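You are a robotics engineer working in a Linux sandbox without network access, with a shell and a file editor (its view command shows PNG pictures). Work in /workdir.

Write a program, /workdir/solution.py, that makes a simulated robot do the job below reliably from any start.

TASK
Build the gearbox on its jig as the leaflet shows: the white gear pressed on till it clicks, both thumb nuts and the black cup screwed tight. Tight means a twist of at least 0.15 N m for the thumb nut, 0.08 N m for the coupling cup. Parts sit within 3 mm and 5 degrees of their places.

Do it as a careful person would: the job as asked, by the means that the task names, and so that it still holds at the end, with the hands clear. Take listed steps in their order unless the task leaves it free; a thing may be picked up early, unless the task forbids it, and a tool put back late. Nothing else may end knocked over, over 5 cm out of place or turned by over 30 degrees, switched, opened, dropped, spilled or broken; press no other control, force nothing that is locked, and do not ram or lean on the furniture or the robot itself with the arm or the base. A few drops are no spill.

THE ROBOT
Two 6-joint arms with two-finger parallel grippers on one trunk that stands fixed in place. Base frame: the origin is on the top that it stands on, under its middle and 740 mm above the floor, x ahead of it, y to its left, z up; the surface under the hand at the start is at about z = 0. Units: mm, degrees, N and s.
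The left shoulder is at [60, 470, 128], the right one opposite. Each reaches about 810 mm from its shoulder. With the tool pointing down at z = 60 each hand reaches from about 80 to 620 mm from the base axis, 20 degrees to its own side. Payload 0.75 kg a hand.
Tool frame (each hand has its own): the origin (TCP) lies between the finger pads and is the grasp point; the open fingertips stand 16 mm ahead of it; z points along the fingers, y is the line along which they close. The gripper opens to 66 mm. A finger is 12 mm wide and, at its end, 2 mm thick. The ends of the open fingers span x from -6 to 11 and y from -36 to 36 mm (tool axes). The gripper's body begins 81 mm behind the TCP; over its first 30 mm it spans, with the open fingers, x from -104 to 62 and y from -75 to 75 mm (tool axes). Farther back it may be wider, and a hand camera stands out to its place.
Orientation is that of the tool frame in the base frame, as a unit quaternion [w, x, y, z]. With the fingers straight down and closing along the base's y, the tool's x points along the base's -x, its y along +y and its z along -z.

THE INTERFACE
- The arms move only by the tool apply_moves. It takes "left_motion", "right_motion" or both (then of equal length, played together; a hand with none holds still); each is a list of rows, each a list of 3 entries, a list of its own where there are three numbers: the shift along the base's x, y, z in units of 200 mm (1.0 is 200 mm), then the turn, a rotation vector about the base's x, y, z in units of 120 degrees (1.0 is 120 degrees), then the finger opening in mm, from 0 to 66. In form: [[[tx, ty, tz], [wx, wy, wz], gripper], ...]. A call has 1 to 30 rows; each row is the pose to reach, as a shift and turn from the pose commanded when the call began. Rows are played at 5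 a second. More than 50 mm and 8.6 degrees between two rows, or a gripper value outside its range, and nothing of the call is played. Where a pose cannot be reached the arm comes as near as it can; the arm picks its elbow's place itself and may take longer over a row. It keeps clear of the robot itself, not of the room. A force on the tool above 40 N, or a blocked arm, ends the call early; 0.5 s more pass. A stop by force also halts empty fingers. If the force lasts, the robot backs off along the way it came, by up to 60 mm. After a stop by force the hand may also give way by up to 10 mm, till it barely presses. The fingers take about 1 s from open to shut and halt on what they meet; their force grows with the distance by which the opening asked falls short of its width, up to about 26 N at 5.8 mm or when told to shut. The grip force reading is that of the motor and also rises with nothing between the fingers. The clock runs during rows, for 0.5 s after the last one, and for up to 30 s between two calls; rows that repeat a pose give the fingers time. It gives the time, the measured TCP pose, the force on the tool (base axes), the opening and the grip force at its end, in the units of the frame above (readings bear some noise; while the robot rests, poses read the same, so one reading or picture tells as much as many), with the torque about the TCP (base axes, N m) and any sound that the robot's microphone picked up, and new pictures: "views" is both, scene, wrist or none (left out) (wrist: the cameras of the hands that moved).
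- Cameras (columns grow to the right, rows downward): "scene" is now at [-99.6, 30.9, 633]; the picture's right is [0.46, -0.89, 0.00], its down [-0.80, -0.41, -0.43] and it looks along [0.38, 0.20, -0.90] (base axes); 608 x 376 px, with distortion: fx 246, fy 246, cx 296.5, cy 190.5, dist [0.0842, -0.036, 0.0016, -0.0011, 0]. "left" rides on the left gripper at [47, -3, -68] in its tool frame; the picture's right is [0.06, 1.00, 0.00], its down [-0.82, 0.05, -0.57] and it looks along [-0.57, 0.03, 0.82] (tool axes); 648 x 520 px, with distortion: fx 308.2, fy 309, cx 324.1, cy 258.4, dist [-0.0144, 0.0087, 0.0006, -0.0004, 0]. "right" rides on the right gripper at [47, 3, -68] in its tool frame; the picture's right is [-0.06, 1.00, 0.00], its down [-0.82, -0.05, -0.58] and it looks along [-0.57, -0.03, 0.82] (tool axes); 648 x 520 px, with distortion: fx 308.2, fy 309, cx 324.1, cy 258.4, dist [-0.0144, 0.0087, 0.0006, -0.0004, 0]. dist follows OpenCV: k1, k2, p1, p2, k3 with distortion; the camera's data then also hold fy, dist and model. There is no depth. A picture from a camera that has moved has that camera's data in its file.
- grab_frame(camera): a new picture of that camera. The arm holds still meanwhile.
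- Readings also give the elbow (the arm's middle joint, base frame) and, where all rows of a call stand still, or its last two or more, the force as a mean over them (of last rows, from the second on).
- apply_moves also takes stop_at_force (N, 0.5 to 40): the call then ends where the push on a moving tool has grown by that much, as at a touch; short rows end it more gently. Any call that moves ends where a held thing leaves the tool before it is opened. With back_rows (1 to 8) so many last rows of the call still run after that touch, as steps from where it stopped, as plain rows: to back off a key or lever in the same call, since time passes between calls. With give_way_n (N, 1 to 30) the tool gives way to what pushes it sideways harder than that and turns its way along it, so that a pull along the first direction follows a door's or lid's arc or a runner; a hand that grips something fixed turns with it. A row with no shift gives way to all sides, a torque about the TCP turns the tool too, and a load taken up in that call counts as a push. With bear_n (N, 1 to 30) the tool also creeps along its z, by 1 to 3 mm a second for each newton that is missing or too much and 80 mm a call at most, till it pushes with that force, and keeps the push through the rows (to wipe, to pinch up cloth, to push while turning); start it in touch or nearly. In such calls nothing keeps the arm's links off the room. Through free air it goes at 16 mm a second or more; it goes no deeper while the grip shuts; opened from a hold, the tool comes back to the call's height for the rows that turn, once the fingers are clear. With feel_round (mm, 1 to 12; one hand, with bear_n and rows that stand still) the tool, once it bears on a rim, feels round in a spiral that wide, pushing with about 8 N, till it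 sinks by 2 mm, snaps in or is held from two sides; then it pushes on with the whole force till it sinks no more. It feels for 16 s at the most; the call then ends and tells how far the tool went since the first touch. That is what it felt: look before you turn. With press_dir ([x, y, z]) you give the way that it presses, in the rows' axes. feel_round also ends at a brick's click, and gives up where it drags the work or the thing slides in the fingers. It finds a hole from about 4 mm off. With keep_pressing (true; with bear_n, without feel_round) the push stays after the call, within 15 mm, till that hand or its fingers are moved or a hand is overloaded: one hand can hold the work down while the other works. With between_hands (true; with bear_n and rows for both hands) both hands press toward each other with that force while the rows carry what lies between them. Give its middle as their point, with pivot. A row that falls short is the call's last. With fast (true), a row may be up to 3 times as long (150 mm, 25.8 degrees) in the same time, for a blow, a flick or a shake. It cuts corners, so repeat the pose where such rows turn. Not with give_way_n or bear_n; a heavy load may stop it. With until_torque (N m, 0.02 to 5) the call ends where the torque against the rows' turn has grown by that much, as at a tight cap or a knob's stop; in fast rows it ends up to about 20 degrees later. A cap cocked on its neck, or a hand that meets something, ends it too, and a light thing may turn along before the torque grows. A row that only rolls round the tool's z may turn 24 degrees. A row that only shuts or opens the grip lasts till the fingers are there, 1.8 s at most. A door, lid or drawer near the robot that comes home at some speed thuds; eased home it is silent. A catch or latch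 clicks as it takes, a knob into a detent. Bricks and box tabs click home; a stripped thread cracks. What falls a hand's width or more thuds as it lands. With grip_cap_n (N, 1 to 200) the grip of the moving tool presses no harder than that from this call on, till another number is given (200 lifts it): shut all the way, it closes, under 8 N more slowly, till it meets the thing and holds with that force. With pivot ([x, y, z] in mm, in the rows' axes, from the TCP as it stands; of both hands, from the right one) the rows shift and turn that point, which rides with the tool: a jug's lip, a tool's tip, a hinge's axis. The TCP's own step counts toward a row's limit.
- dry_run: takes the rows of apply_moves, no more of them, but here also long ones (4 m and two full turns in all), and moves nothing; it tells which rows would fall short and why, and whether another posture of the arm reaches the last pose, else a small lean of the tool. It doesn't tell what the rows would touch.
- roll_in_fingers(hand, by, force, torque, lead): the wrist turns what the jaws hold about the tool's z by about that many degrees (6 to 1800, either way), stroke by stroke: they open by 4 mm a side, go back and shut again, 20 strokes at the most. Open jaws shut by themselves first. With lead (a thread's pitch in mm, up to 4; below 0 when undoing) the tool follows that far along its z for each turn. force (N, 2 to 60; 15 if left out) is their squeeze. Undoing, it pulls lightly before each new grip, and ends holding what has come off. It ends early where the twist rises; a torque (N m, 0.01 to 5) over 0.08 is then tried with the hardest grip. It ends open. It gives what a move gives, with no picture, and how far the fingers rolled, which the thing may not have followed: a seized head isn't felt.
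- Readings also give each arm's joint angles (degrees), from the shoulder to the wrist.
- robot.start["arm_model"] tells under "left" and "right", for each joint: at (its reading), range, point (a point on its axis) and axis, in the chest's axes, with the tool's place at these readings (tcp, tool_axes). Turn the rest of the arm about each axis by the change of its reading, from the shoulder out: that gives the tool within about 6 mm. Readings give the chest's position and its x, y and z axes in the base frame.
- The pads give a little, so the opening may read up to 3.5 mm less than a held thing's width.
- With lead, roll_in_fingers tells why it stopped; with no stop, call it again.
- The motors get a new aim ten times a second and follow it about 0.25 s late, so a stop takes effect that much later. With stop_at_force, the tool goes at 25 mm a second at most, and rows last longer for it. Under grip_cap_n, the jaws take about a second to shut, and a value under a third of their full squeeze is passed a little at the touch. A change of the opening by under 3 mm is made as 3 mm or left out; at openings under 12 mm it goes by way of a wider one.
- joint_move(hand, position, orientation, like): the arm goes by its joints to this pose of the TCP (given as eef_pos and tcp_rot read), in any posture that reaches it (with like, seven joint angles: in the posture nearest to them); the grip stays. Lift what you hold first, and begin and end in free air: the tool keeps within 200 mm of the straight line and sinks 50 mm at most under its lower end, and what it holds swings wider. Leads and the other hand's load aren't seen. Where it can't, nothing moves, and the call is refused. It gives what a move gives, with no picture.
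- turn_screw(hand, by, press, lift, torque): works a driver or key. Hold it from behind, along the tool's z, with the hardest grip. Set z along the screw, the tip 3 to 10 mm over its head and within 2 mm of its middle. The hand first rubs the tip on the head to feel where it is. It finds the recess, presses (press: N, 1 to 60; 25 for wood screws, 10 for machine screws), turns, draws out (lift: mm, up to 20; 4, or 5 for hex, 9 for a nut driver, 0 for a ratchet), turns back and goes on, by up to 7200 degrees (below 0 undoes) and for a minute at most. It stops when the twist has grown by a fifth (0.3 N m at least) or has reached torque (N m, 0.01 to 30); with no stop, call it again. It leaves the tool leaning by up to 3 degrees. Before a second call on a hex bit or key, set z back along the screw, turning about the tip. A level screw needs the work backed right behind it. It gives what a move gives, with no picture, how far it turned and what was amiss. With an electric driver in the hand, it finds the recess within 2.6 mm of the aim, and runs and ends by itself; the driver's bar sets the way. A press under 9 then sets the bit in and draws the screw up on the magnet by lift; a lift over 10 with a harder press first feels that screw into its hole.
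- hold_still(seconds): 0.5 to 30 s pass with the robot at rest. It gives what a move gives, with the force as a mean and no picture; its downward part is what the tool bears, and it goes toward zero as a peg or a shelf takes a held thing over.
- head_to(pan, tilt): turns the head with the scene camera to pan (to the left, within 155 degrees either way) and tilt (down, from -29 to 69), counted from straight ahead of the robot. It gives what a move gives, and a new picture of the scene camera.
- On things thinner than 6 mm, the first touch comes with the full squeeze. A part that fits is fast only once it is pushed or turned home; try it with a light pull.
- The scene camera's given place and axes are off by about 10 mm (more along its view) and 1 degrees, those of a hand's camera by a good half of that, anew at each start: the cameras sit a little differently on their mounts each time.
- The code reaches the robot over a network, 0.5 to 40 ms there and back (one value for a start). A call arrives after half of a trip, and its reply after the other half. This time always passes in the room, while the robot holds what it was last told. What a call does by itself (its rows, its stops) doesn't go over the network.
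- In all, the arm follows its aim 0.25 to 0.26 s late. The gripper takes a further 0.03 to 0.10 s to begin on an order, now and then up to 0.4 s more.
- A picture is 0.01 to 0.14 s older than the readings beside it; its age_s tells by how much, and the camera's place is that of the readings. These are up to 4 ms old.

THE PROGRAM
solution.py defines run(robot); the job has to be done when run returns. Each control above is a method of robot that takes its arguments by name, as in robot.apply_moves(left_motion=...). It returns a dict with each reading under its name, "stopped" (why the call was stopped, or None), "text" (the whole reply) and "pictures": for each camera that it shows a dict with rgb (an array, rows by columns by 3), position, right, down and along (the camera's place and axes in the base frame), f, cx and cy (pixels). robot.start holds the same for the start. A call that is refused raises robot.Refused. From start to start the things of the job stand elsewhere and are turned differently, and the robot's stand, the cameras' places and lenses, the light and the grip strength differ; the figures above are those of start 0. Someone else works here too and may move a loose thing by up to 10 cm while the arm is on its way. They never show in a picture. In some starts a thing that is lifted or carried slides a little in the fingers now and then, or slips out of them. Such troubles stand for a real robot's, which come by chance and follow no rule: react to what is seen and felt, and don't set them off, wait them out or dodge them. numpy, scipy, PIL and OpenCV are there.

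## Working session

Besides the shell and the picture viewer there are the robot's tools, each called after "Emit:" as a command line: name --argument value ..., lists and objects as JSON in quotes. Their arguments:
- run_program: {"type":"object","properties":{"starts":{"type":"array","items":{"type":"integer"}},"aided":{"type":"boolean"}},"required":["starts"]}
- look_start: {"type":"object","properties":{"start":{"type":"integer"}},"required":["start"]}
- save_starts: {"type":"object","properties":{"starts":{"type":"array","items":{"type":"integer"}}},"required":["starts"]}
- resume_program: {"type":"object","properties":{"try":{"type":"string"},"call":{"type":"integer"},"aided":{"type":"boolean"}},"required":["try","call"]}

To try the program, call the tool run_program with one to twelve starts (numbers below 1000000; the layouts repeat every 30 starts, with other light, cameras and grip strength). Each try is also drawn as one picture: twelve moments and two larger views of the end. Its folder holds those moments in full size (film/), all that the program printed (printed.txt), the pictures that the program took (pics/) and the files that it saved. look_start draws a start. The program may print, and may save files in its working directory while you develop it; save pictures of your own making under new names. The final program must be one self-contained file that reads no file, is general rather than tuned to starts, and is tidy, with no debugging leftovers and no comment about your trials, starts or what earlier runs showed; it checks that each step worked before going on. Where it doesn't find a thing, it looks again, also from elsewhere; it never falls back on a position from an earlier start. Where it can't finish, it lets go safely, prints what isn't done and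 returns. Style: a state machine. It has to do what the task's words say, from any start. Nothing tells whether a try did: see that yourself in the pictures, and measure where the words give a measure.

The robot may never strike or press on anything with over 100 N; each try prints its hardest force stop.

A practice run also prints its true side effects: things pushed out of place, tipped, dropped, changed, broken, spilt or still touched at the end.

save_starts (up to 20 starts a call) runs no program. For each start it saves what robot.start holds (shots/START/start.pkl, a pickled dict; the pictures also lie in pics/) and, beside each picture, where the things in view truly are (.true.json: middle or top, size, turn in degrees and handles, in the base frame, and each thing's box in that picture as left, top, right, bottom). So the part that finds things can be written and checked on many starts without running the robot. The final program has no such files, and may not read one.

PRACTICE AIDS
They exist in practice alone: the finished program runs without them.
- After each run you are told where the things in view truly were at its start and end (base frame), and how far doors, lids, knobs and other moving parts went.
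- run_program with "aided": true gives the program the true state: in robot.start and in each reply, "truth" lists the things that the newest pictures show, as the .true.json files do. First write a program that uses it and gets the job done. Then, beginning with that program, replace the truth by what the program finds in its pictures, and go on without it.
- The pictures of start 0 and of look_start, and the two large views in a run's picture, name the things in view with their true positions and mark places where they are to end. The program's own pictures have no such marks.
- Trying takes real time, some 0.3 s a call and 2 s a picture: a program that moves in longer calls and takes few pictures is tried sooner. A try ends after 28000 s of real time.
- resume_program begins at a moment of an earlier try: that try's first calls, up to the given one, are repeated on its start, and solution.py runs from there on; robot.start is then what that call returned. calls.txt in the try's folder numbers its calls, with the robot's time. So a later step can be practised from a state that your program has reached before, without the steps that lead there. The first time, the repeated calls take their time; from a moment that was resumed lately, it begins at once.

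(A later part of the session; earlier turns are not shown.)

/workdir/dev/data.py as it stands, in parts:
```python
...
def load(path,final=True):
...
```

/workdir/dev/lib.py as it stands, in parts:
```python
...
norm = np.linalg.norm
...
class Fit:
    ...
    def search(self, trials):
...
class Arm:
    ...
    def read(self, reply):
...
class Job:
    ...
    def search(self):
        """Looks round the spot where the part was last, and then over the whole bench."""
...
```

Emit:
run_program --starts '[130,131,132,133,134,140,142,143,144,146,148,149]' --aided false

```text
start 130: the program ran to its end; ended at 1570 s after 859 calls; force stops 0; side effects: none; picture: runs/044_start130/film.png
truly, at the start (base frame, mm): sealed bearing middle [225.0, 324.0, 4.0], turned -97.0 degrees; sealed bearing middle [325.0, 503.0, 4.0], turned 40.0 degrees; sealed bearing middle [410.0, 97.0, 4.0], turned 96.0 degrees; sealed bearing middle [334.0, 398.0, 4.0], turned 176.0 degrees; input shaft middle [410.0, 445.0, 43.0], turned -90.0 degrees; geared output shaft middle [393.0, 205.0, 29.0], turned -29.0 degrees; bearing bridge middle [309.0, -41.0, 6.0], turned 65.0 degrees; gear spacer middle [386.0, -32.0, 4.0], turned 37.0 degrees; thumb nut middle [183.0, 221.0, 7.0], turned 91.0 degrees; thumb nut middle [412.0, 17.0, 7.0], turned -72.0 degrees; drive gear middle [219.0, 152.0, 5.0], turned -173.0 degrees; coupling cup middle [304.0, 350.0, 14.0], turned 178.0 degrees; yellow-ringed slick tyre middle [425.0, -306.0, 24.0], turned -90.0 degrees; car leaflet middle [626.0, -470.0, 133.0], turned -90.0 degrees; engine cowl middle [335.0, -310.0, 18.0], turned -90.0 degrees; red-ringed slick tyre middle [425.0, -230.0, 24.0], turned -90.0 degrees
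truly, at the end (base frame, mm): sealed bearing middle [335.0, 242.0, 20.0], turned -81.0 degrees; sealed bearing middle [335.0, 204.0, 20.0], turned -12.0 degrees; sealed bearing middle [335.0, 242.0, 58.0], turned 133.0 degrees; sealed bearing middle [335.0, 204.0, 58.0], turned 117.0 degrees; geared output shaft middle [335.0, 204.0, 42.0], turned -89.0 degrees; bearing bridge middle [335.0, 221.0, 52.0], turned -90.0 degrees; thumb nut middle [335.0, 282.0, 60.0], turned 62.0 degrees; thumb nut middle [335.0, 160.0, 60.0], turned -43.0 degrees; drive gear middle [335.0, 242.0, 75.0], turned -147.0 degrees; coupling cup middle [335.0, 242.0, 94.0], turned 145.0 degrees; engine cowl middle [335.0, -310.0, 18.0], turned -90.0 degrees; yellow-ringed slick tyre middle [425.0, -306.0, 24.0], turned -90.0 degrees; car leaflet middle [626.0, -470.0, 133.0], turned -90.0 degrees; shim tin middle [125.0, 677.0, 9.0], turned -82.0 degrees; spares box right back ear middle [241.0, 757.0, 2.0], turned to 0.0 degrees (shut 90.0, open 0.0); spares box right lid wing middle [332.0, 767.0, 2.0], turned to 0.0 degrees (shut 90.0, open 0.0)
truly, parts that move: spares box right lid wing turns from 90 (shut) to 0 (open) degrees: 0 at the start, 0 to 0 on the way, 0 at the end; spares box right back ear turns from 90 (shut) to 0 (open) degrees: 0 at the start, 0 to 0 on the way, 0 at the end; spares box right side turns from 90 (shut) to 0 (open) degrees: 0 at the start, 0 to 0 on the way, 0 at the end
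The gearbox is built.

start 131: the program ran to its end; ended at 1640 s after 850 calls; force stops 0; side effects: none; picture: runs/044_start131/film.png
truly, at the start (base frame, mm): sealed bearing middle [154.0, 96.0, 4.0], turned 161.0 degrees; sealed bearing middle [562.0, 493.0, 4.0], turned 40.0 degrees; sealed bearing middle [312.0, 366.0, 4.0], turned 95.0 degrees; sealed bearing middle [202.0, 376.0, 4.0], turned 148.0 degrees; input shaft middle [410.0, 445.0, 43.0], turned -90.0 degrees; geared output shaft middle [414.0, 81.0, 29.0], turned 113.0 degrees; bearing bridge middle [220.0, 256.0, 6.0], turned 86.0 degrees; gear spacer middle [283.0, 66.0, 4.0], turned -177.0 degrees; thumb nut middle [385.0, -62.0, 7.0], turned -14.0 degrees; thumb nut middle [416.0, 201.0, 7.0], turned -11.0 degrees; drive gear middle [427.0, 294.0, 5.0], turned 24.0 degrees; coupling cup middle [192.0, 49.0, 14.0], turned -166.0 degrees; yellow-ringed slick tyre middle [425.0, -306.0, 24.0], turned -90.0 degrees; car leaflet middle [626.0, -470.0, 133.0], turned -90.0 degrees; engine cowl middle [335.0, -310.0, 18.0], turned -90.0 degrees; red-ringed slick tyre middle [425.0, -230.0, 24.0], turned -90.0 degrees
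truly, at the end (base frame, mm): sealed bearing middle [335.0, 204.0, 20.0], turned 175.0 degrees; sealed bearing middle [335.0, 242.0, 58.0], turned -132.0 degrees; sealed bearing middle [335.0, 204.0, 58.0], turned 66.0 degrees; sealed bearing middle [335.0, 242.0, 20.0], turned 124.0 degrees; geared output shaft middle [335.0, 204.0, 42.0], turned 84.0 degrees; bearing bridge middle [335.0, 221.0, 52.0], turned -90.0 degrees; thumb nut middle [335.0, 160.0, 60.0], turned -28.0 degrees; thumb nut middle [335.0, 282.0, 60.0], turned -69.0 degrees; drive gear middle [335.0, 242.0, 75.0], turned -21.0 degrees; coupling cup middle [335.0, 242.0, 94.0], turned -174.0 degrees; yellow-ringed slick tyre middle [425.0, -306.0, 24.0], turned -90.0 degrees; engine cowl middle [335.0, -310.0, 18.0], turned -90.0 degrees; car leaflet middle [626.0, -470.0, 133.0], turned -90.0 degrees; shim tin middle [125.0, 677.0, 9.0], turned -82.0 degrees; spares box right back ear middle [241.0, 757.0, 2.0], turned to 0.0 degrees (shut 90.0, open 0.0); spares box right lid wing middle [332.0, 767.0, 2.0], turned to 0.0 degrees (shut 90.0, open 0.0)
truly, parts that move: spares box right lid wing turns from 90 (shut) to 0 (open) degrees: 0 at the start, 0 to 0 on the way, 0 at the end; spares box right back ear turns from 90 (shut) to 0 (open) degrees: 0 at the start, 0 to 0 on the way, 0 at the end; spares box right side turns from 90 (shut) to 0 (open) degrees: 0 at the start, 0 to 0 on the way, 0 at the end
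bridge: stopped in row 8 (left hand): the held thing left the tool; the commanded pose is now the measured one
bridge: stopped in row 1 (left hand): the held thing left the tool; the commanded pose is now the measured one
The gearbox is built.

start 132: the program ran to its end; ended at 1461 s after 737 calls; force stops 0; side effects: none; picture: runs/044_start132/film.png
truly, at the start (base frame, mm): sealed bearing middle [445.0, 234.0, 4.0], turned -159.0 degrees; sealed bearing middle [352.0, 516.0, 4.0], turned 41.0 degrees; sealed bearing middle [429.0, 122.0, 4.0], turned -115.0 degrees; sealed bearing middle [158.0, 182.0, 4.0], turned -110.0 degrees; input shaft middle [410.0, 445.0, 43.0], turned -90.0 degrees; geared output shaft middle [303.0, 389.0, 29.0], turned -134.0 degrees; bearing bridge middle [392.0, 17.0, 6.0], turned 147.0 degrees; gear spacer middle [495.0, 284.0, 4.0], turned -131.0 degrees; thumb nut middle [132.0, 47.0, 7.0], turned -1.0 degrees; thumb nut middle [223.0, 49.0, 7.0], turned 133.0 degrees; drive gear middle [238.0, -103.0, 5.0], turned 178.0 degrees; coupling cup middle [289.0, 42.0, 14.0], turned -128.0 degrees; yellow-ringed slick tyre middle [425.0, -306.0, 24.0], turned -90.0 degrees; car leaflet middle [626.0, -470.0, 133.0], turned -90.0 degrees; engine cowl middle [335.0, -310.0, 18.0], turned -90.0 degrees; red-ringed slick tyre middle [425.0, -230.0, 24.0], turned -90.0 degrees
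truly, at the end (base frame, mm): sealed bearing middle [335.0, 242.0, 58.0], turned 172.0 degrees; sealed bearing middle [335.0, 204.0, 58.0], turned -109.0 degrees; sealed bearing middle [335.0, 242.0, 20.0], turned -107.0 degrees; geared output shaft middle [335.0, 204.0, 42.0], turned -164.0 degrees; bearing bridge middle [335.0, 221.0, 52.0], turned -90.0 degrees; thumb nut middle [335.0, 160.0, 60.0], turned 1.0 degrees; thumb nut middle [335.0, 282.0, 60.0], turned 121.0 degrees; drive gear middle [335.0, 242.0, 75.0], turned -172.0 degrees; coupling cup middle [335.0, 242.0, 94.0], turned -127.0 degrees; engine cowl middle [335.0, -310.0, 18.0], turned -90.0 degrees; yellow-ringed slick tyre middle [425.0, -306.0, 24.0], turned -90.0 degrees; car leaflet middle [626.0, -470.0, 133.0], turned -90.0 degrees; shim tin middle [125.0, 677.0, 9.0], turned -82.0 degrees; spares box right back ear middle [241.0, 757.0, 2.0], turned to 0.0 degrees (shut 90.0, open 0.0); spares box right lid wing middle [332.0, 767.0, 2.0], turned to 0.0 degrees (shut 90.0, open 0.0); front aerofoil middle [239.0, -265.0, 8.0], turned -90.0 degrees
truly, parts that move: spares box right lid wing turns from 90 (shut) to 0 (open) degrees: 0 at the start, 0 to 0 on the way, 0 at the end; spares box right back ear turns from 90 (shut) to 0 (open) degrees: 0 at the start, 0 to 0 on the way, 0 at the end; spares box right side turns from 90 (shut) to 0 (open) degrees: 0 at the start, 0 to 0 on the way, 0 at the end
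The gearbox is built.

start 133: the program ran to its end; ended at 1713 s after 864 calls; force stops 0; side effects: none; picture: runs/044_start133/film.png
truly, at the start (base frame, mm): sealed bearing middle [270.0, 51.0, 4.0], turned 39.0 degrees; sealed bearing middle [221.0, 204.0, 4.0], turned 38.0 degrees; sealed bearing middle [417.0, -40.0, 4.0], turned -117.0 degrees; sealed bearing middle [421.0, 162.0, 4.0], turned 136.0 degrees; input shaft middle [410.0, 345.0, 43.0], turned -90.0 degrees; geared output shaft middle [170.0, 349.0, 29.0], turned -100.0 degrees; bearing bridge middle [403.0, -213.0, 6.0], turned 17.0 degrees; gear spacer middle [342.0, -92.0, 4.0], turned 71.0 degrees; thumb nut middle [120.0, 125.0, 7.0], turned 101.0 degrees; thumb nut middle [143.0, 35.0, 7.0], turned 24.0 degrees; drive gear middle [147.0, -54.0, 5.0], turned -24.0 degrees; coupling cup middle [111.0, -155.0, 14.0], turned -92.0 degrees; left side pod middle [321.0, -325.0, 12.0], turned -90.0 degrees; red-ringed slick tyre middle [425.0, -330.0, 24.0], turned -90.0 degrees; front aerofoil middle [239.0, -365.0, 8.0], turned -90.0 degrees; gearbox leaflet middle [620.0, 137.0, 133.0], turned -90.0 degrees
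truly, at the end (base frame, mm): sealed bearing middle [335.0, 105.0, 58.0], turned -21.0 degrees; sealed bearing middle [335.0, 105.0, 20.0], turned 55.0 degrees; sealed bearing middle [335.0, 142.0, 58.0], turned -89.0 degrees; sealed bearing middle [335.0, 142.0, 20.0], turned 141.0 degrees; geared output shaft middle [335.0, 105.0, 42.0], turned -131.0 degrees; bearing bridge middle [335.0, 121.0, 52.0], turned -90.0 degrees; thumb nut middle [335.0, 60.0, 60.0], turned 90.0 degrees; thumb nut middle [335.0, 182.0, 60.0], turned 10.0 degrees; drive gear middle [335.0, 142.0, 75.0], turned -7.0 degrees; coupling cup middle [335.0, 142.0, 94.0], turned -92.0 degrees; engine cowl middle [336.0, -410.0, 18.0], turned -90.0 degrees; yellow-ringed slick tyre middle [425.0, -406.0, 24.0], turned -90.0 degrees; front aerofoil middle [239.0, -365.0, 8.0], turned -90.0 degrees; left side pod middle [321.0, -325.0, 12.0], turned -90.0 degrees; spares box right back ear middle [241.0, 657.0, 2.0], turned to 0.0 degrees (shut 90.0, open 0.0); spares box right lid wing middle [332.0, 667.0, 2.0], turned to 0.0 degrees (shut 90.0, open 0.0)
truly, parts that move: spares box right back ear turns from 90 (shut) to 0 (open) degrees: 0 at the start, 0 to 0 on the way, 0 at the end; spares box right lid wing turns from 90 (shut) to 0 (open) degrees: 0 at the start, 0 to 0 on the way, 0 at the end; spares box right side turns from 90 (shut) to 0 (open) degrees: 0 at the start, 0 to 0 on the way, 0 at the end; spares box lid turns from 90 (shut) to 0 (open) degrees: 0 at the start, 0 to 0 on the way, 0 at the end
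lower output bearing: the part isn't where it was
The gearbox is built.

start 134: the program ran to its end; ended at 1696 s after 899 calls; force stops 1, the hardest at 40 N; side effects: none; picture: runs/044_start134/film.png
truly, at the start (base frame, mm): sealed bearing middle [461.0, 210.0, 4.0], turned -131.0 degrees; sealed bearing middle [474.0, 285.0, 4.0], turned -90.0 degrees; sealed bearing middle [327.0, 578.0, 4.0], turned -62.0 degrees; sealed bearing middle [448.0, 361.0, 4.0], turned -34.0 degrees; input shaft middle [410.0, 495.0, 43.0], turned -90.0 degrees; geared output shaft middle [244.0, 468.0, 29.0], turned -138.0 degrees; bearing bridge middle [326.0, 121.0, 6.0], turned 11.0 degrees; gear spacer middle [176.0, 215.0, 4.0], turned 129.0 degrees; thumb nut middle [299.0, -74.0, 7.0], turned 93.0 degrees; thumb nut middle [364.0, 2.0, 7.0], turned 161.0 degrees; drive gear middle [327.0, 424.0, 5.0], turned 137.0 degrees; coupling cup middle [314.0, 49.0, 14.0], turned -44.0 degrees; car leaflet middle [626.0, -420.0, 133.0], turned -90.0 degrees; yellow-ringed slick tyre middle [425.0, -256.0, 24.0], turned -90.0 degrees; engine cowl middle [335.0, -260.0, 18.0], turned -90.0 degrees; red-ringed slick tyre middle [425.0, -180.0, 24.0], turned -90.0 degrees
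truly, at the end (base frame, mm): sealed bearing middle [335.0, 255.0, 58.0], turned -129.0 degrees; sealed bearing middle [335.0, 292.0, 58.0], turned -90.0 degrees; sealed bearing middle [335.0, 292.0, 20.0], turned -139.0 degrees; sealed bearing middle [335.0, 255.0, 20.0], turned -93.0 degrees; geared output shaft middle [335.0, 255.0, 42.0], turned 166.0 degrees; bearing bridge middle [335.0, 271.0, 52.0], turned -90.0 degrees; thumb nut middle [335.0, 210.0, 60.0], turned 64.0 degrees; thumb nut middle [335.0, 332.0, 60.0], turned 129.0 degrees; drive gear middle [335.0, 292.0, 75.0], turned 75.0 degrees; coupling cup middle [335.0, 292.0, 94.0], turned -63.0 degrees; engine cowl middle [335.0, -260.0, 18.0], turned -90.0 degrees; yellow-ringed slick tyre middle [425.0, -256.0, 24.0], turned -90.0 degrees; car leaflet middle [626.0, -420.0, 133.0], turned -90.0 degrees; shim tin middle [125.0, 727.0, 9.0], turned -82.0 degrees; spares box right back ear middle [241.0, 807.0, 2.0], turned to 0.0 degrees (shut 90.0, open 0.0); front aerofoil middle [239.0, -215.0, 8.0], turned -90.0 degrees
truly, parts that move: spares box right lid wing turns from 90 (shut) to 0 (open) degrees: 0 at the start, 0 to 0 on the way, 0 at the end; spares box right back ear turns from 90 (shut) to 0 (open) degrees: 0 at the start, 0 to 0 on the way, 0 at the end; spares box right side turns from 90 (shut) to 0 (open) degrees: 0 at the start, 0 to 0 on the way, 0 at the end
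upper output bearing: the part doesn't go down
black cup: stopped in row 10 (right hand): the force on the tool passed its limit at 40 N (the readings are from after the stop); the commanded pose is now the measured one
The gearbox is built.

start 140: the program ran to its end; ended at 1538 s after 794 calls; force stops 0; side effects: none; picture: runs/044_start140/film.png
truly, at the start (base frame, mm): sealed bearing middle [448.0, 202.0, 4.0], turned -121.0 degrees; sealed bearing middle [256.0, 151.0, 4.0], turned 159.0 degrees; sealed bearing middle [281.0, 522.0, 4.0], turned 32.0 degrees; sealed bearing middle [440.0, 274.0, 4.0], turned -163.0 degrees; input shaft middle [410.0, 395.0, 43.0], turned -90.0 degrees; geared output shaft middle [441.0, 480.0, 29.0], turned 176.0 degrees; bearing bridge middle [115.0, 84.0, 6.0], turned -120.0 degrees; gear spacer middle [398.0, 103.0, 4.0], turned -112.0 degrees; thumb nut middle [213.0, 96.0, 7.0], turned -108.0 degrees; thumb nut middle [283.0, -190.0, 7.0], turned -171.0 degrees; drive gear middle [219.0, 313.0, 5.0], turned 50.0 degrees; coupling cup middle [235.0, 51.0, 14.0], turned 74.0 degrees; yellow-ringed slick tyre middle [425.0, -356.0, 24.0], turned -90.0 degrees; engine cowl middle [335.0, -360.0, 18.0], turned -90.0 degrees; car leaflet middle [626.0, -520.0, 133.0], turned -90.0 degrees; red-ringed slick tyre middle [425.0, -280.0, 24.0], turned -90.0 degrees
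truly, at the end (base frame, mm): sealed bearing middle [335.0, 192.0, 58.0], turned -117.0 degrees; sealed bearing middle [335.0, 154.0, 20.0], turned 172.0 degrees; sealed bearing middle [335.0, 192.0, 20.0], turned -27.0 degrees; sealed bearing middle [335.0, 154.0, 58.0], turned 167.0 degrees; geared output shaft middle [335.0, 154.0, 42.0], turned 117.0 degrees; bearing bridge middle [335.0, 171.0, 52.0], turned -90.0 degrees; thumb nut middle [335.0, 232.0, 60.0], turned -126.0 degrees; thumb nut middle [335.0, 110.0, 60.0], turned -159.0 degrees; drive gear middle [335.0, 192.0, 75.0], turned 19.0 degrees; coupling cup middle [335.0, 192.0, 94.0], turned 60.0 degrees; engine cowl middle [335.0, -360.0, 18.0], turned -90.0 degrees; yellow-ringed slick tyre middle [425.0, -356.0, 24.0], turned -90.0 degrees; spares box right back ear middle [241.0, 707.0, 2.0], turned to 0.0 degrees (shut 90.0, open 0.0); front aerofoil middle [239.0, -315.0, 8.0], turned -90.0 degrees; shim tin middle [125.0, 627.0, 9.0], turned -82.0 degrees; spares box right lid wing middle [332.0, 717.0, 2.0], turned to 0.0 degrees (shut 90.0, open 0.0)
truly, parts that move: spares box right lid wing turns from 90 (shut) to 0 (open) degrees: 0 at the start, 0 to 0 on the way, 0 at the end; spares box right back ear turns from 90 (shut) to 0 (open) degrees: 0 at the start, 0 to 0 on the way, 0 at the end; spares box right side turns from 90 (shut) to 0 (open) degrees: 0 at the start, 0 to 0 on the way, 0 at the end; spares box lid turns from 90 (shut) to 0 (open) degrees: 0 at the start, 0 to 0 on the way, 0 at the end
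bridge: stopped in row 8 (left hand): the held thing left the tool; the commanded pose is now the measured one
second thumb nut: stopped in row 8 (left hand): the held thing left the tool; the commanded pose is now the measured one
The gearbox is built.

start 142: the program ran to its end; ended at 1457 s after 782 calls; force stops 0; side effects: none; picture: runs/044_start142/film.png
truly, at the start (base frame, mm): sealed bearing middle [199.0, 162.0, 4.0], turned -158.0 degrees; sealed bearing middle [449.0, 286.0, 4.0], turned 98.0 degrees; sealed bearing middle [290.0, 366.0, 4.0], turned 54.0 degrees; sealed bearing middle [430.0, 169.0, 4.0], turned -124.0 degrees; input shaft middle [410.0, 445.0, 43.0], turned -90.0 degrees; geared output shaft middle [427.0, 79.0, 29.0], turned 33.0 degrees; bearing bridge middle [452.0, -43.0, 6.0], turned -13.0 degrees; gear spacer middle [92.0, 191.0, 4.0], turned -23.0 degrees; thumb nut middle [168.0, 264.0, 7.0], turned 31.0 degrees; thumb nut middle [91.0, -43.0, 7.0], turned 155.0 degrees; drive gear middle [321.0, -29.0, 5.0], turned 4.0 degrees; coupling cup middle [347.0, 80.0, 14.0], turned -69.0 degrees; red-ringed slick tyre middle [425.0, -230.0, 24.0], turned -90.0 degrees; left side pod middle [321.0, -225.0, 12.0], turned -90.0 degrees; front aerofoil middle [239.0, -265.0, 8.0], turned -90.0 degrees; yellow-ringed slick tyre middle [425.0, -306.0, 24.0], turned -90.0 degrees
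truly, at the end (base frame, mm): sealed bearing middle [335.0, 205.0, 20.0], turned -152.0 degrees; sealed bearing middle [335.0, 242.0, 20.0], turned 72.0 degrees; sealed bearing middle [335.0, 204.0, 58.0], turned 25.0 degrees; sealed bearing middle [335.0, 242.0, 58.0], turned -154.0 degrees; geared output shaft middle [335.0, 205.0, 42.0], turned -28.0 degrees; bearing bridge middle [335.0, 221.0, 52.0], turned -90.0 degrees; thumb nut middle [335.0, 282.0, 60.0], turned -1.0 degrees; thumb nut middle [335.0, 160.0, 60.0], turned -128.0 degrees; drive gear middle [335.0, 242.0, 75.0], turned 8.0 degrees; coupling cup middle [335.0, 242.0, 94.0], turned -54.0 degrees; engine cowl middle [336.0, -310.0, 18.0], turned -90.0 degrees; yellow-ringed slick tyre middle [425.0, -306.0, 24.0], turned -90.0 degrees; car leaflet middle [626.0, -470.0, 133.0], turned -90.0 degrees; shim tin middle [125.0, 677.0, 9.0], turned -82.0 degrees; spares box right back ear middle [241.0, 757.0, 2.0], turned to 0.0 degrees (shut 90.0, open 0.0); front aerofoil middle [239.0, -265.0, 8.0], turned -90.0 degrees
truly, parts that move: spares box right lid wing turns from 90 (shut) to 0 (open) degrees: 0 at the start, 0 to 0 on the way, 0 at the end; spares box right back ear turns from 90 (shut) to 0 (open) degrees: 0 at the start, 0 to 0 on the way, 0 at the end; spares box right side turns from 90 (shut) to 0 (open) degrees: 0 at the start, 0 to 0 on the way, 0 at the end
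The gearbox is built.

start 143: the program ran to its end; ended at 1469 s after 807 calls; force stops 0; side effects: none; picture: runs/044_start143/film.png
truly, at the start (base frame, mm): sealed bearing middle [446.0, 99.0, 4.0], turned 91.0 degrees; sealed bearing middle [305.0, 471.0, 4.0], turned -13.0 degrees; sealed bearing middle [318.0, 424.0, 4.0], turned 6.0 degrees; sealed bearing middle [412.0, 181.0, 4.0], turned -100.0 degrees; input shaft middle [410.0, 495.0, 43.0], turned -90.0 degrees; geared output shaft middle [327.0, 583.0, 29.0], turned 146.0 degrees; bearing bridge middle [185.0, 107.0, 6.0], turned -126.0 degrees; gear spacer middle [449.0, 246.0, 4.0], turned -157.0 degrees; thumb nut middle [407.0, 254.0, 7.0], turned -98.0 degrees; thumb nut middle [407.0, 33.0, 7.0], turned 109.0 degrees; drive gear middle [217.0, 274.0, 5.0], turned -17.0 degrees; coupling cup middle [378.0, 133.0, 14.0], turned -24.0 degrees; left side pod middle [321.0, -175.0, 12.0], turned -90.0 degrees; red-ringed slick tyre middle [425.0, -180.0, 24.0], turned -90.0 degrees; front aerofoil middle [239.0, -215.0, 8.0], turned -90.0 degrees; gearbox leaflet middle [610.0, 302.0, 133.0], turned -92.0 degrees
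truly, at the end (base frame, mm): sealed bearing middle [335.0, 292.0, 20.0], turned 87.0 degrees; sealed bearing middle [335.0, 292.0, 58.0], turned -62.0 degrees; sealed bearing middle [335.0, 255.0, 58.0], turned -24.0 degrees; sealed bearing middle [335.0, 255.0, 20.0], turned -116.0 degrees; geared output shaft middle [335.0, 255.0, 42.0], turned 57.0 degrees; bearing bridge middle [335.0, 271.0, 52.0], turned -90.0 degrees; thumb nut middle [335.0, 332.0, 60.0], turned 36.0 degrees; thumb nut middle [335.0, 210.0, 60.0], turned 78.0 degrees; drive gear middle [335.0, 292.0, 75.0], turned -20.0 degrees; coupling cup middle [335.0, 292.0, 94.0], turned -27.0 degrees; engine cowl middle [336.0, -260.0, 18.0], turned -90.0 degrees; yellow-ringed slick tyre middle [425.0, -256.0, 24.0], turned -90.0 degrees; car leaflet middle [626.0, -420.0, 133.0], turned -90.0 degrees; shim tin middle [125.0, 727.0, 9.0], turned -82.0 degrees; front aerofoil middle [239.0, -215.0, 8.0], turned -90.0 degrees; spares box right back ear middle [241.0, 807.0, 2.0], turned to 0.0 degrees (shut 90.0, open 0.0)
truly, parts that move: spares box right lid wing turns from 90 (shut) to 0 (open) degrees: 0 at the start, 0 to 0 on the way, 0 at the end; spares box right back ear turns from 90 (shut) to 0 (open) degrees: 0 at the start, 0 to 0 on the way, 0 at the end; spares box right side turns from 90 (shut) to 0 (open) degrees: 0 at the start, 0 to 0 on the way, 0 at the end; spares box lid turns from 90 (shut) to 0 (open) degrees: 0 at the start, 0 to 0 on the way, 0 at the end
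lower output bearing: the part isn't where it was
The gearbox is built.

start 144: the program ran to its end; ended at 1591 s after 799 calls; force stops 0; side effects: none; picture: runs/044_start144/film.png
truly, at the start (base frame, mm): sealed bearing middle [239.0, 351.0, 4.0], turned 169.0 degrees; sealed bearing middle [218.0, 272.0, 4.0], turned 151.0 degrees; sealed bearing middle [337.0, 433.0, 4.0], turned 94.0 degrees; sealed bearing middle [117.0, 139.0, 4.0], turned 158.0 degrees; input shaft middle [360.0, 345.0, 43.0], turned -90.0 degrees; geared output shaft middle [167.0, 70.0, 29.0], turned 14.0 degrees; bearing bridge middle [374.0, -183.0, 6.0], turned 82.0 degrees; gear spacer middle [297.0, -79.0, 4.0], turned -49.0 degrees; thumb nut middle [380.0, 136.0, 7.0], turned 176.0 degrees; thumb nut middle [203.0, 197.0, 7.0], turned -143.0 degrees; drive gear middle [175.0, -205.0, 5.0], turned -135.0 degrees; coupling cup middle [243.0, -119.0, 14.0], turned 126.0 degrees; yellow-ringed slick tyre middle [375.0, -406.0, 24.0], turned -90.0 degrees; red-ringed slick tyre middle [375.0, -330.0, 24.0], turned -90.0 degrees; car leaflet middle [576.0, -570.0, 133.0], turned -90.0 degrees; engine cowl middle [285.0, -410.0, 18.0], turned -90.0 degrees
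truly, at the end (base frame, mm): sealed bearing middle [285.0, 105.0, 58.0], turned 140.0 degrees; sealed bearing middle [285.0, 142.0, 20.0], turned 154.0 degrees; sealed bearing middle [285.0, 105.0, 20.0], turned 42.0 degrees; sealed bearing middle [285.0, 142.0, 58.0], turned 166.0 degrees; geared output shaft middle [285.0, 105.0, 42.0], turned 44.0 degrees; bearing bridge middle [285.0, 121.0, 52.0], turned -90.0 degrees; thumb nut middle [285.0, 60.0, 60.0], turned 117.0 degrees; thumb nut middle [285.0, 182.0, 60.0], turned -175.0 degrees; drive gear middle [285.0, 142.0, 75.0], turned -113.0 degrees; coupling cup middle [285.0, 142.0, 94.0], turned 144.0 degrees; yellow-ringed slick tyre middle [375.0, -406.0, 24.0], turned -90.0 degrees; engine cowl middle [285.0, -410.0, 18.0], turned -90.0 degrees; red-ringed slick tyre middle [375.0, -330.0, 24.0], turned -90.0 degrees; spares box right lid wing middle [282.0, 667.0, 2.0], turned to 0.0 degrees (shut 90.0, open 0.0); left side pod middle [271.0, -325.0, 12.0], turned -90.0 degrees; car leaflet middle [576.0, -570.0, 133.0], turned -90.0 degrees
truly, parts that move: spares box right lid wing turns from 90 (shut) to 0 (open) degrees: 0 at the start, 0 to 0 on the way, 0 at the end; spares box right back ear turns from 90 (shut) to 0 (open) degrees: 0 at the start, 0 to 0 on the way, 0 at the end; spares box lid turns from 90 (shut) to 0 (open) degrees: 0 at the start, 0 to 0 on the way, 0 at the end; spares box lid flap turns from 90 (shut) to 0 (open) degrees: 0 at the start, 0 to 0 on the way, 0 at the end
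The gearbox is built.

start 146: the program ran to its end; ended at 1601 s after 821 calls; force stops 0; side effects: none; picture: runs/044_start146/film.png
truly, at the start (base frame, mm): sealed bearing middle [372.0, 436.0, 4.0], turned 101.0 degrees; sealed bearing middle [248.0, 271.0, 4.0], turned 157.0 degrees; sealed bearing middle [345.0, -47.0, 4.0], turned 114.0 degrees; sealed bearing middle [445.0, 146.0, 4.0], turned -120.0 degrees; input shaft middle [410.0, 345.0, 43.0], turned -90.0 degrees; geared output shaft middle [150.0, 310.0, 29.0], turned 75.0 degrees; bearing bridge middle [143.0, 58.0, 6.0], turned -129.0 degrees; gear spacer middle [440.0, 77.0, 4.0], turned 125.0 degrees; thumb nut middle [491.0, -192.0, 7.0], turned -44.0 degrees; thumb nut middle [446.0, 31.0, 7.0], turned -169.0 degrees; drive gear middle [222.0, 192.0, 5.0], turned -50.0 degrees; coupling cup middle [236.0, 14.0, 14.0], turned -40.0 degrees; yellow-ringed slick tyre middle [425.0, -406.0, 24.0], turned -90.0 degrees; engine cowl middle [335.0, -410.0, 18.0], turned -90.0 degrees; red-ringed slick tyre middle [425.0, -330.0, 24.0], turned -90.0 degrees; left side pod middle [321.0, -325.0, 12.0], turned -90.0 degrees
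truly, at the end (base frame, mm): sealed bearing middle [335.0, 104.0, 20.0], turned 52.0 degrees; sealed bearing middle [335.0, 142.0, 20.0], turned 168.0 degrees; sealed bearing middle [335.0, 142.0, 58.0], turned 123.0 degrees; sealed bearing middle [335.0, 104.0, 58.0], turned -42.0 degrees; geared output shaft middle [335.0, 104.0, 42.0], turned 75.0 degrees; bearing bridge middle [335.0, 121.0, 52.0], turned -90.0 degrees; thumb nut middle [335.0, 60.0, 60.0], turned -11.0 degrees; thumb nut middle [335.0, 182.0, 60.0], turned 150.0 degrees; drive gear middle [335.0, 142.0, 75.0], turned -73.0 degrees; coupling cup middle [335.0, 142.0, 94.0], turned -75.0 degrees; engine cowl middle [335.0, -410.0, 18.0], turned -90.0 degrees; yellow-ringed slick tyre middle [425.0, -406.0, 24.0], turned -90.0 degrees; red-ringed slick tyre middle [425.0, -330.0, 24.0], turned -90.0 degrees; left side pod middle [321.0, -325.0, 12.0], turned -90.0 degrees; spares box right lid wing middle [332.0, 667.0, 2.0], turned to 0.0 degrees (shut 90.0, open 0.0); front aerofoil middle [239.0, -365.0, 8.0], turned -90.0 degrees
truly, parts that move: spares box right lid wing turns from 90 (shut) to 0 (open) degrees: 0 at the start, 0 to 0 on the way, 0 at the end; spares box right back ear turns from 90 (shut) to 0 (open) degrees: 0 at the start, 0 to 0 on the way, 0 at the end; spares box right side turns from 90 (shut) to 0 (open) degrees: 0 at the start, 0 to 0 on the way, 0 at the end
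upper output bearing: the part isn't where it was
The gearbox is built.

start 148: the program ran to its end; ended at 1916 s after 978 calls; force stops 0; side effects: none; picture: runs/044_start148/film.png
truly, at the start (base frame, mm): sealed bearing middle [282.0, 471.0, 4.0], turned 166.0 degrees; sealed bearing middle [223.0, 405.0, 4.0], turned 41.0 degrees; sealed bearing middle [322.0, 534.0, 4.0], turned 144.0 degrees; sealed bearing middle [365.0, 78.0, 4.0], turned 102.0 degrees; input shaft middle [410.0, 445.0, 43.0], turned -90.0 degrees; geared output shaft middle [347.0, 368.0, 26.0], turned -18.0 degrees; bearing bridge middle [170.0, 66.0, 6.0], turned 23.0 degrees; gear spacer middle [238.0, 242.0, 4.0], turned 155.0 degrees; thumb nut middle [434.0, 209.0, 7.0], turned -90.0 degrees; thumb nut middle [230.0, -36.0, 7.0], turned 101.0 degrees; drive gear middle [258.0, 181.0, 5.0], turned -154.0 degrees; coupling cup middle [297.0, 58.0, 14.0], turned -109.0 degrees; yellow-ringed slick tyre middle [425.0, -306.0, 24.0], turned -90.0 degrees; car leaflet middle [626.0, -470.0, 133.0], turned -90.0 degrees; engine cowl middle [335.0, -310.0, 18.0], turned -90.0 degrees; red-ringed slick tyre middle [425.0, -230.0, 24.0], turned -90.0 degrees
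truly, at the end (base frame, mm): sealed bearing middle [335.0, 205.0, 20.0], turned 118.0 degrees; sealed bearing middle [335.0, 242.0, 58.0], turned 19.0 degrees; sealed bearing middle [335.0, 205.0, 58.0], turned 84.0 degrees; sealed bearing middle [335.0, 242.0, 20.0], turned 105.0 degrees; geared output shaft middle [335.0, 205.0, 42.0], turned -69.0 degrees; bearing bridge middle [335.0, 221.0, 52.0], turned -90.0 degrees; thumb nut middle [335.0, 282.0, 60.0], turned 165.0 degrees; thumb nut middle [335.0, 160.0, 60.0], turned 91.0 degrees; drive gear middle [335.0, 242.0, 75.0], turned 163.0 degrees; coupling cup middle [335.0, 242.0, 94.0], turned 160.0 degrees; engine cowl middle [335.0, -310.0, 18.0], turned -90.0 degrees; yellow-ringed slick tyre middle [425.0, -306.0, 24.0], turned -90.0 degrees; shim tin middle [125.0, 677.0, 9.0], turned -82.0 degrees; spares box right back ear middle [241.0, 757.0, 2.0], turned to 0.0 degrees (shut 90.0, open 0.0); spares box right lid wing middle [332.0, 767.0, 2.0], turned to 0.0 degrees (shut 90.0, open 0.0); car leaflet middle [626.0, -470.0, 133.0], turned -90.0 degrees
truly, parts that move: spares box right lid wing turns from 90 (shut) to 0 (open) degrees: 0 at the start, 0 to 0 on the way, 0 at the end; spares box right back ear turns from 90 (shut) to 0 (open) degrees: 0 at the start, 0 to 0 on the way, 0 at the end; spares box right side turns from 90 (shut) to 0 (open) degrees: 0 at the start, 0 to 0 on the way, 0 at the end
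first thumb nut: stopped in row 7 (left hand): the held thing left the tool; the commanded pose is now the measured one
first thumb nut: the part isn't where it was
black cup: stopped in row 8 (left hand): the held thing left the tool; the commanded pose is now the measured one
The gearbox is built.

start 149: the program ran to its end; ended at 1480 s after 774 calls; force stops 0; side effects: none; picture: runs/044_start149/film.png
truly, at the start (base frame, mm): sealed bearing middle [244.0, -17.0, 4.0], turned -130.0 degrees; sealed bearing middle [226.0, 383.0, 4.0], turned 79.0 degrees; sealed bearing middle [349.0, 310.0, 4.0], turned 1.0 degrees; sealed bearing middle [170.0, 140.0, 4.0], turned 38.0 degrees; input shaft middle [410.0, 395.0, 43.0], turned -90.0 degrees; geared output shaft middle [447.0, 262.0, 29.0], turned 82.0 degrees; bearing bridge middle [395.0, -148.0, 6.0], turned -103.0 degrees; gear spacer middle [251.0, -81.0, 4.0], turned -2.0 degrees; thumb nut middle [262.0, 277.0, 7.0], turned -39.0 degrees; thumb nut middle [469.0, 202.0, 7.0], turned -169.0 degrees; drive gear middle [254.0, 112.0, 5.0], turned 36.0 degrees; coupling cup middle [462.0, -113.0, 14.0], turned -126.0 degrees; left side pod middle [321.0, -275.0, 12.0], turned -90.0 degrees; red-ringed slick tyre middle [425.0, -280.0, 24.0], turned -90.0 degrees; front aerofoil middle [239.0, -315.0, 8.0], turned -90.0 degrees; yellow-ringed slick tyre middle [425.0, -356.0, 24.0], turned -90.0 degrees
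truly, at the end (base frame, mm): sealed bearing middle [335.0, 154.0, 20.0], turned -121.0 degrees; sealed bearing middle [335.0, 192.0, 20.0], turned 52.0 degrees; sealed bearing middle [335.0, 154.0, 58.0], turned -29.0 degrees; sealed bearing middle [335.0, 192.0, 58.0], turned 49.0 degrees; geared output shaft middle [335.0, 154.0, 42.0], turned 22.0 degrees; bearing bridge middle [335.0, 171.0, 52.0], turned -90.0 degrees; thumb nut middle [335.0, 232.0, 60.0], turned -84.0 degrees; thumb nut middle [335.0, 110.0, 60.0], turned -120.0 degrees; drive gear middle [335.0, 192.0, 75.0], turned -6.0 degrees; coupling cup middle [335.0, 192.0, 94.0], turned -67.0 degrees; engine cowl middle [335.0, -360.0, 18.0], turned -90.0 degrees; yellow-ringed slick tyre middle [425.0, -356.0, 24.0], turned -90.0 degrees; spares box right back ear middle [241.0, 707.0, 2.0], turned to 0.0 degrees (shut 90.0, open 0.0); spares box right lid wing middle [332.0, 717.0, 2.0], turned to 0.0 degrees (shut 90.0, open 0.0); shim tin middle [125.0, 627.0, 9.0], turned -82.0 degrees; front aerofoil middle [239.0, -315.0, 8.0], turned -90.0 degrees
truly, parts that move: spares box right lid wing turns from 90 (shut) to 0 (open) degrees: 0 at the start, 0 to 0 on the way, 0 at the end; spares box right back ear turns from 90 (shut) to 0 (open) degrees: 0 at the start, 0 to 0 on the way, 0 at the end; spares box right side turns from 90 (shut) to 0 (open) degrees: 0 at the start, 0 to 0 on the way, 0 at the end; spares box lid turns from 90 (shut) to 0 (open) degrees: 0 at the start, 0 to 0 on the way, 0 at the end
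The gearbox is built.
```

```bash
cd /workdir; cmp solution.py old/solution_044.py && cmp solution.py runs/044_start134/solution.py && echo same; python - <<'E'
import cv2, numpy as np,glob
ims=[];ends=[]
for r in sorted(glob.glob('runs/044_*')):
    f=sorted(glob.glob(r+'/film/*'))
    a,b=cv2.imread(f[0]),cv2.imread(f[-1]);i=cv2.addWeighted(a,.35,b,.65,0);h,w=i.shape[:2];i=i[:int(.8*h),int(.2*w):]
    i=cv2.resize(i,(380,240),interpolation=cv2.INTER_AREA);cv2.putText(i,r[-3:],(5,230),0,.7,(0,0,255),2)
    p=max(glob.glob(r+'/pics/*_left.png'),key=lambda s:int(s.split('/')[-1].split('_')[0]))
    e=cv2.imread(p)[30:270,214:434][::-1,::-1];ims.append(np.hstack([i,e]))
cv2.imwrite('v/a.png',np.vstack([np.hstack(ims[k:k+3]) for k in(0,3,6,9)]))
E
ls runs/044_start134/pics | grep png | sort -n | tail -14 | tr '\n' ' '; ls runs/044_start134/film | tr '\n' ' '; awk '{printf "%s:%.1f ",$1,$2-p;p=$2}' runs/044_start134/calls.txt | tr ' ' '\n' | sed -n 745,815p | tr '\n' ' '
```

```text
same
751_left.png 766_left.png 768_left.png 770_left.png 785_left.png 789_left.png 800_left.png 802_left.png 807_right.png 819_left.png 821_left.png 826_right.png 954_left.png 957_left.png 00_0s.png 01_41s.png 02_102s.png 03_181s.png 04_263s.png 05_381s.png 06_594s.png 07_817s.png 08_1006s.png 09_1180s.png 10_1453s.png 11_1696s.png 745:0.8 746:2.6 747:5.2 748:2.9 749:2.6 750:0.7 751:2.2 752:2.2 753:2.1 754:2.7 755:0.8 756:1.7 757:0.7 758:1.8 759:4.9 760:1.4 761:1.5 762:0.8 763:2.4 764:0.7 765:2.7 766:5.1 767:3.0 768:2.5 769:0.8 770:2.2 771:2.2 772:2.1 773:2.5 774:2.3 775:5.1 776:1.3 777:2.2 778:2.1 779:2.1 780:2.2 781:2.1 782:1.4 783:3.1 784:1.0 785:3.2 786:2.1 787:1.0 788:4.1 789:0.9 790:3.3 791:2.1 792:2.2 793:0.9 794:3.2 795:1.2 796:3.4 797:2.1 798:1.0 799:2.9 800:0.8 801:0.7 802:0.7 803:0.8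 804:0.7 805:0.8 806:0.7 807:0.8 808:0.8 809:0.8 810:0.7 811:0.7 812:0.8 813:0.7 814:0.8 815:0.9 
```

View /workdir/v/a.png

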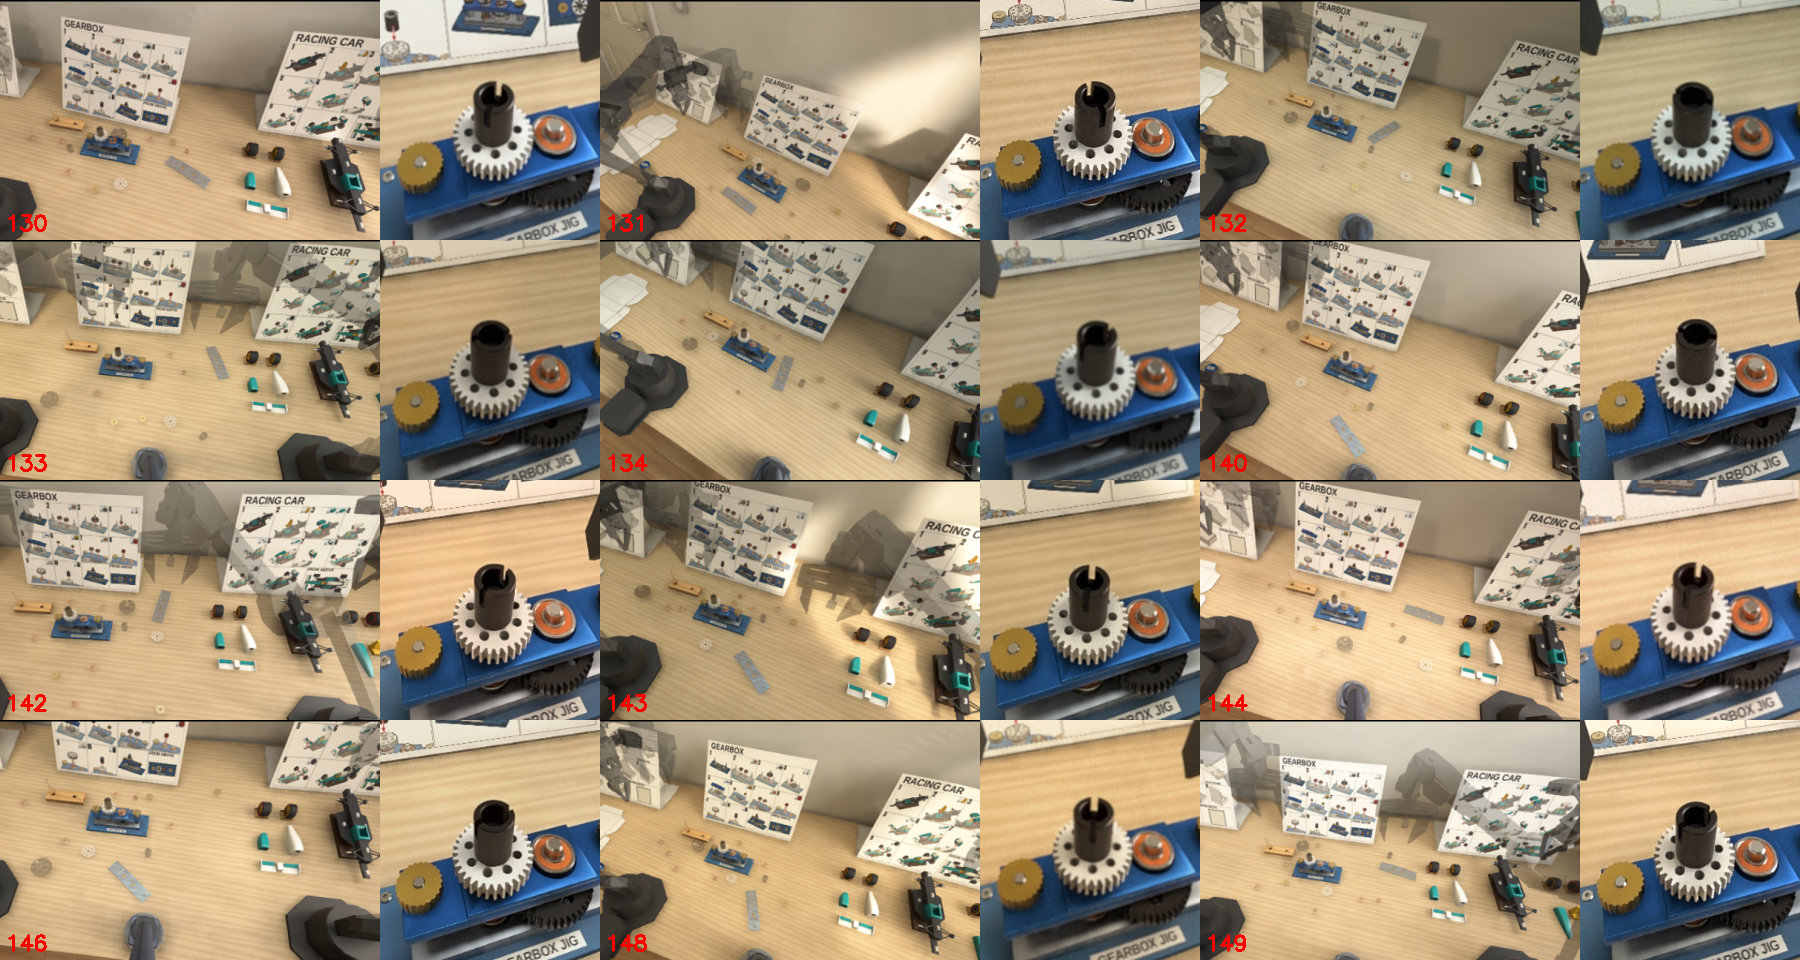

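```bash
cd /workdir/dev; export OMP_NUM_THREADS=1; cat > t35.py <<'E'
import pickle,glob,numpy as np,re
np.set_printoptions(precision=1,suppress=True,linewidth=200)
for r in ['036_start44','032_start3','032_start23','036_start30']:
    d=pickle.load(open(f'../runs/{r}/log.pkl','rb'));T=open(f'../runs/{r}/out.txt').read()
    m=re.search(r'\[(\d+)\]  hold (\d+)',T);n=int(m[1]);print(r,m[2])
    for e in d['log'][n-5:n]: print('  ',e['side'][0],e['q'],e['reply']['right_wrist_force'],round(np.linalg.norm(e['reply']['right_wrist_force'])),e['reply']['right_finger_gap'])
E
python t35.py; cd ..; python - <<'E'
import cv2,numpy as np
ims=[cv2.imread(f'runs/044_start134/pics/{n}.png')[20:380,100:548][::-1,::-1] for n in('807_right','819_left','826_right')]
cv2.imwrite('v/a.png',np.hstack(ims))
E
```

```text
036_start44 3
   r [ 66.8  60.7  43.7  62.1   9.9 117.4] [0.0, 0.0, 0.5] 0 66.1
   r [ 66.9  60.7  44.   63.1   9.8 116.8] [-2.9, -2.6, 2.6] 5 66.1
   r [ 68.5  68.9  24.9  21.4  13.4 160.3] [-3.3, -4.0, 9.7] 11 66.1
   r [ 68.6  69.6  28.4  27.9   9.6 153.7] [-7.8, -5.1, 11.4] 15 66.1
   r [ 68.4  69.5  28.5  27.2  10.  152.7] [-4.6, -4.7, 9.7] 12 44.5
032_start3 8
   r [ 66.1  56.7  47.4  62.   15.6 112.2] [-6.4, -12.2, 6.2] 15 65.9
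   r [ 67.4  61.9  41.4  50.8  12.6 124.6] [1.0, 2.0, 0.1] 2 65.9
   r [ 68.9  69.3  27.8  20.3  15.  157.2] [-13.3, -18.7, 5.0] 23 65.9
   r [ 68.9  69.3  27.8  20.4  15.  156.9] [-1.6, -0.1, 2.5] 3 65.9
   r [ 68.9  69.2  28.   21.7  14.6 155.6] [5.2, 4.9, 1.2] 7 35.9
032_start23 6
   r [ 66.4  61.4  43.3  61.4  12.1 119.7] [-5.0, -5.1, 3.9] 8 65.9
   r [ 66.4  61.6  42.3  58.   12.3 122.8] [-0.8, -2.3, 1.3] 3 65.9
   r [ 67.6  69.4  27.2  24.3  15.4 158.2] [-12.0, -16.5, 4.7] 21 65.9
   r [ 67.6  69.4  27.2  24.3  15.5 158.1] [-10.7, -14.6, 5.0] 19 65.9
   r [ 67.7  69.4  27.1  23.8  15.5 158.8] [-10.5, -14.8, 5.6] 19 38.2
036_start30 0
   r [62.8 53.  60.3 92.3 23.7 77. ] [0.6, 1.2, -0.9] 2 66.0
   r [62.7 53.  59.8 91.6 23.6 77.8] [-0.1, -0.8, -1.6] 2 66.0
   r [65.2 57.  51.5 80.1 16.6 92.6] [-5.2, -13.9, 7.8] 17 66.0
   r [65.3 57.4 51.5 83.4 16.4 89.3] [-2.3, -6.5, 5.3] 9 66.0
   r [65.4 57.5 51.2 82.  16.3 90.8] [-4.3, -9.6, 6.8] 13 40.2
```

View /workdir/v/a.png

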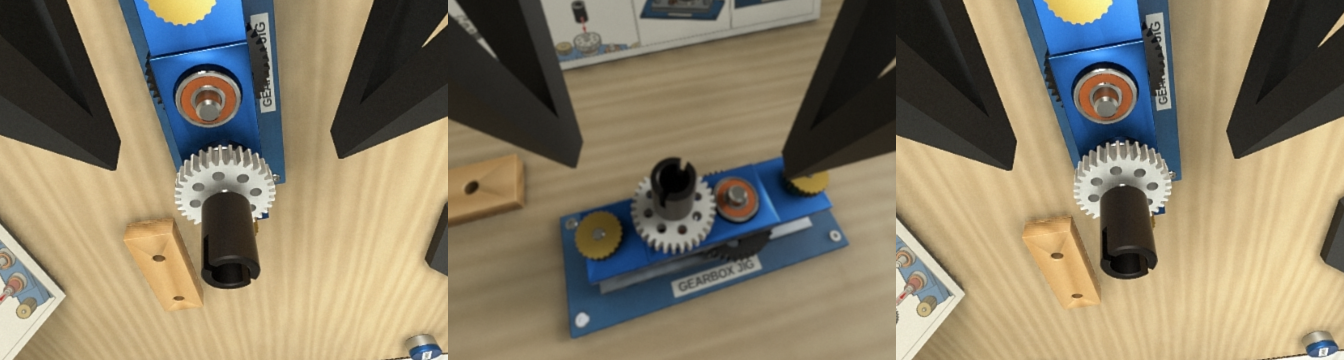

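```bash
cd /workdir; head -22 solution.py; grep -nE "DBG|open\(|pickle|truth|say\(|imwrite|sleep" solution.py; python -c "import solution; print(callable(solution.run))"; for d in runs/044_*; do cmp -s solution.py $d/solution.py || echo differs $d; done; cat runs/044_*/printed.txt | sed 's/built\./built.\n/g' | grep -c "held thing left"
```

```text
"""Builds the gearbox on its jig.

Both arms first measure their own errors against the jig with their hand cameras and find the parts.
The state machine in Job then takes each part through pick, fit and check, and on to press or screw
where the leaflet asks for it. The left hand does the fitting. The right one fetches what lies out
of the left one's reach, and holds the white gear while the cup is tightened. A part that has moved,
fallen or tipped is searched for, stood up and taken again.

Lengths are in mm, angles in degrees, and poses are 4 x 4 matrices in the base frame.
"""

from collections import Counter

import cv2
import numpy as np
from scipy.spatial import ConvexHull
from scipy.spatial.transform import Rotation


# ---------------------------------------------------------------- geometry

UP = np.array([0.0, 0.0, 1.0])
True
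6
```

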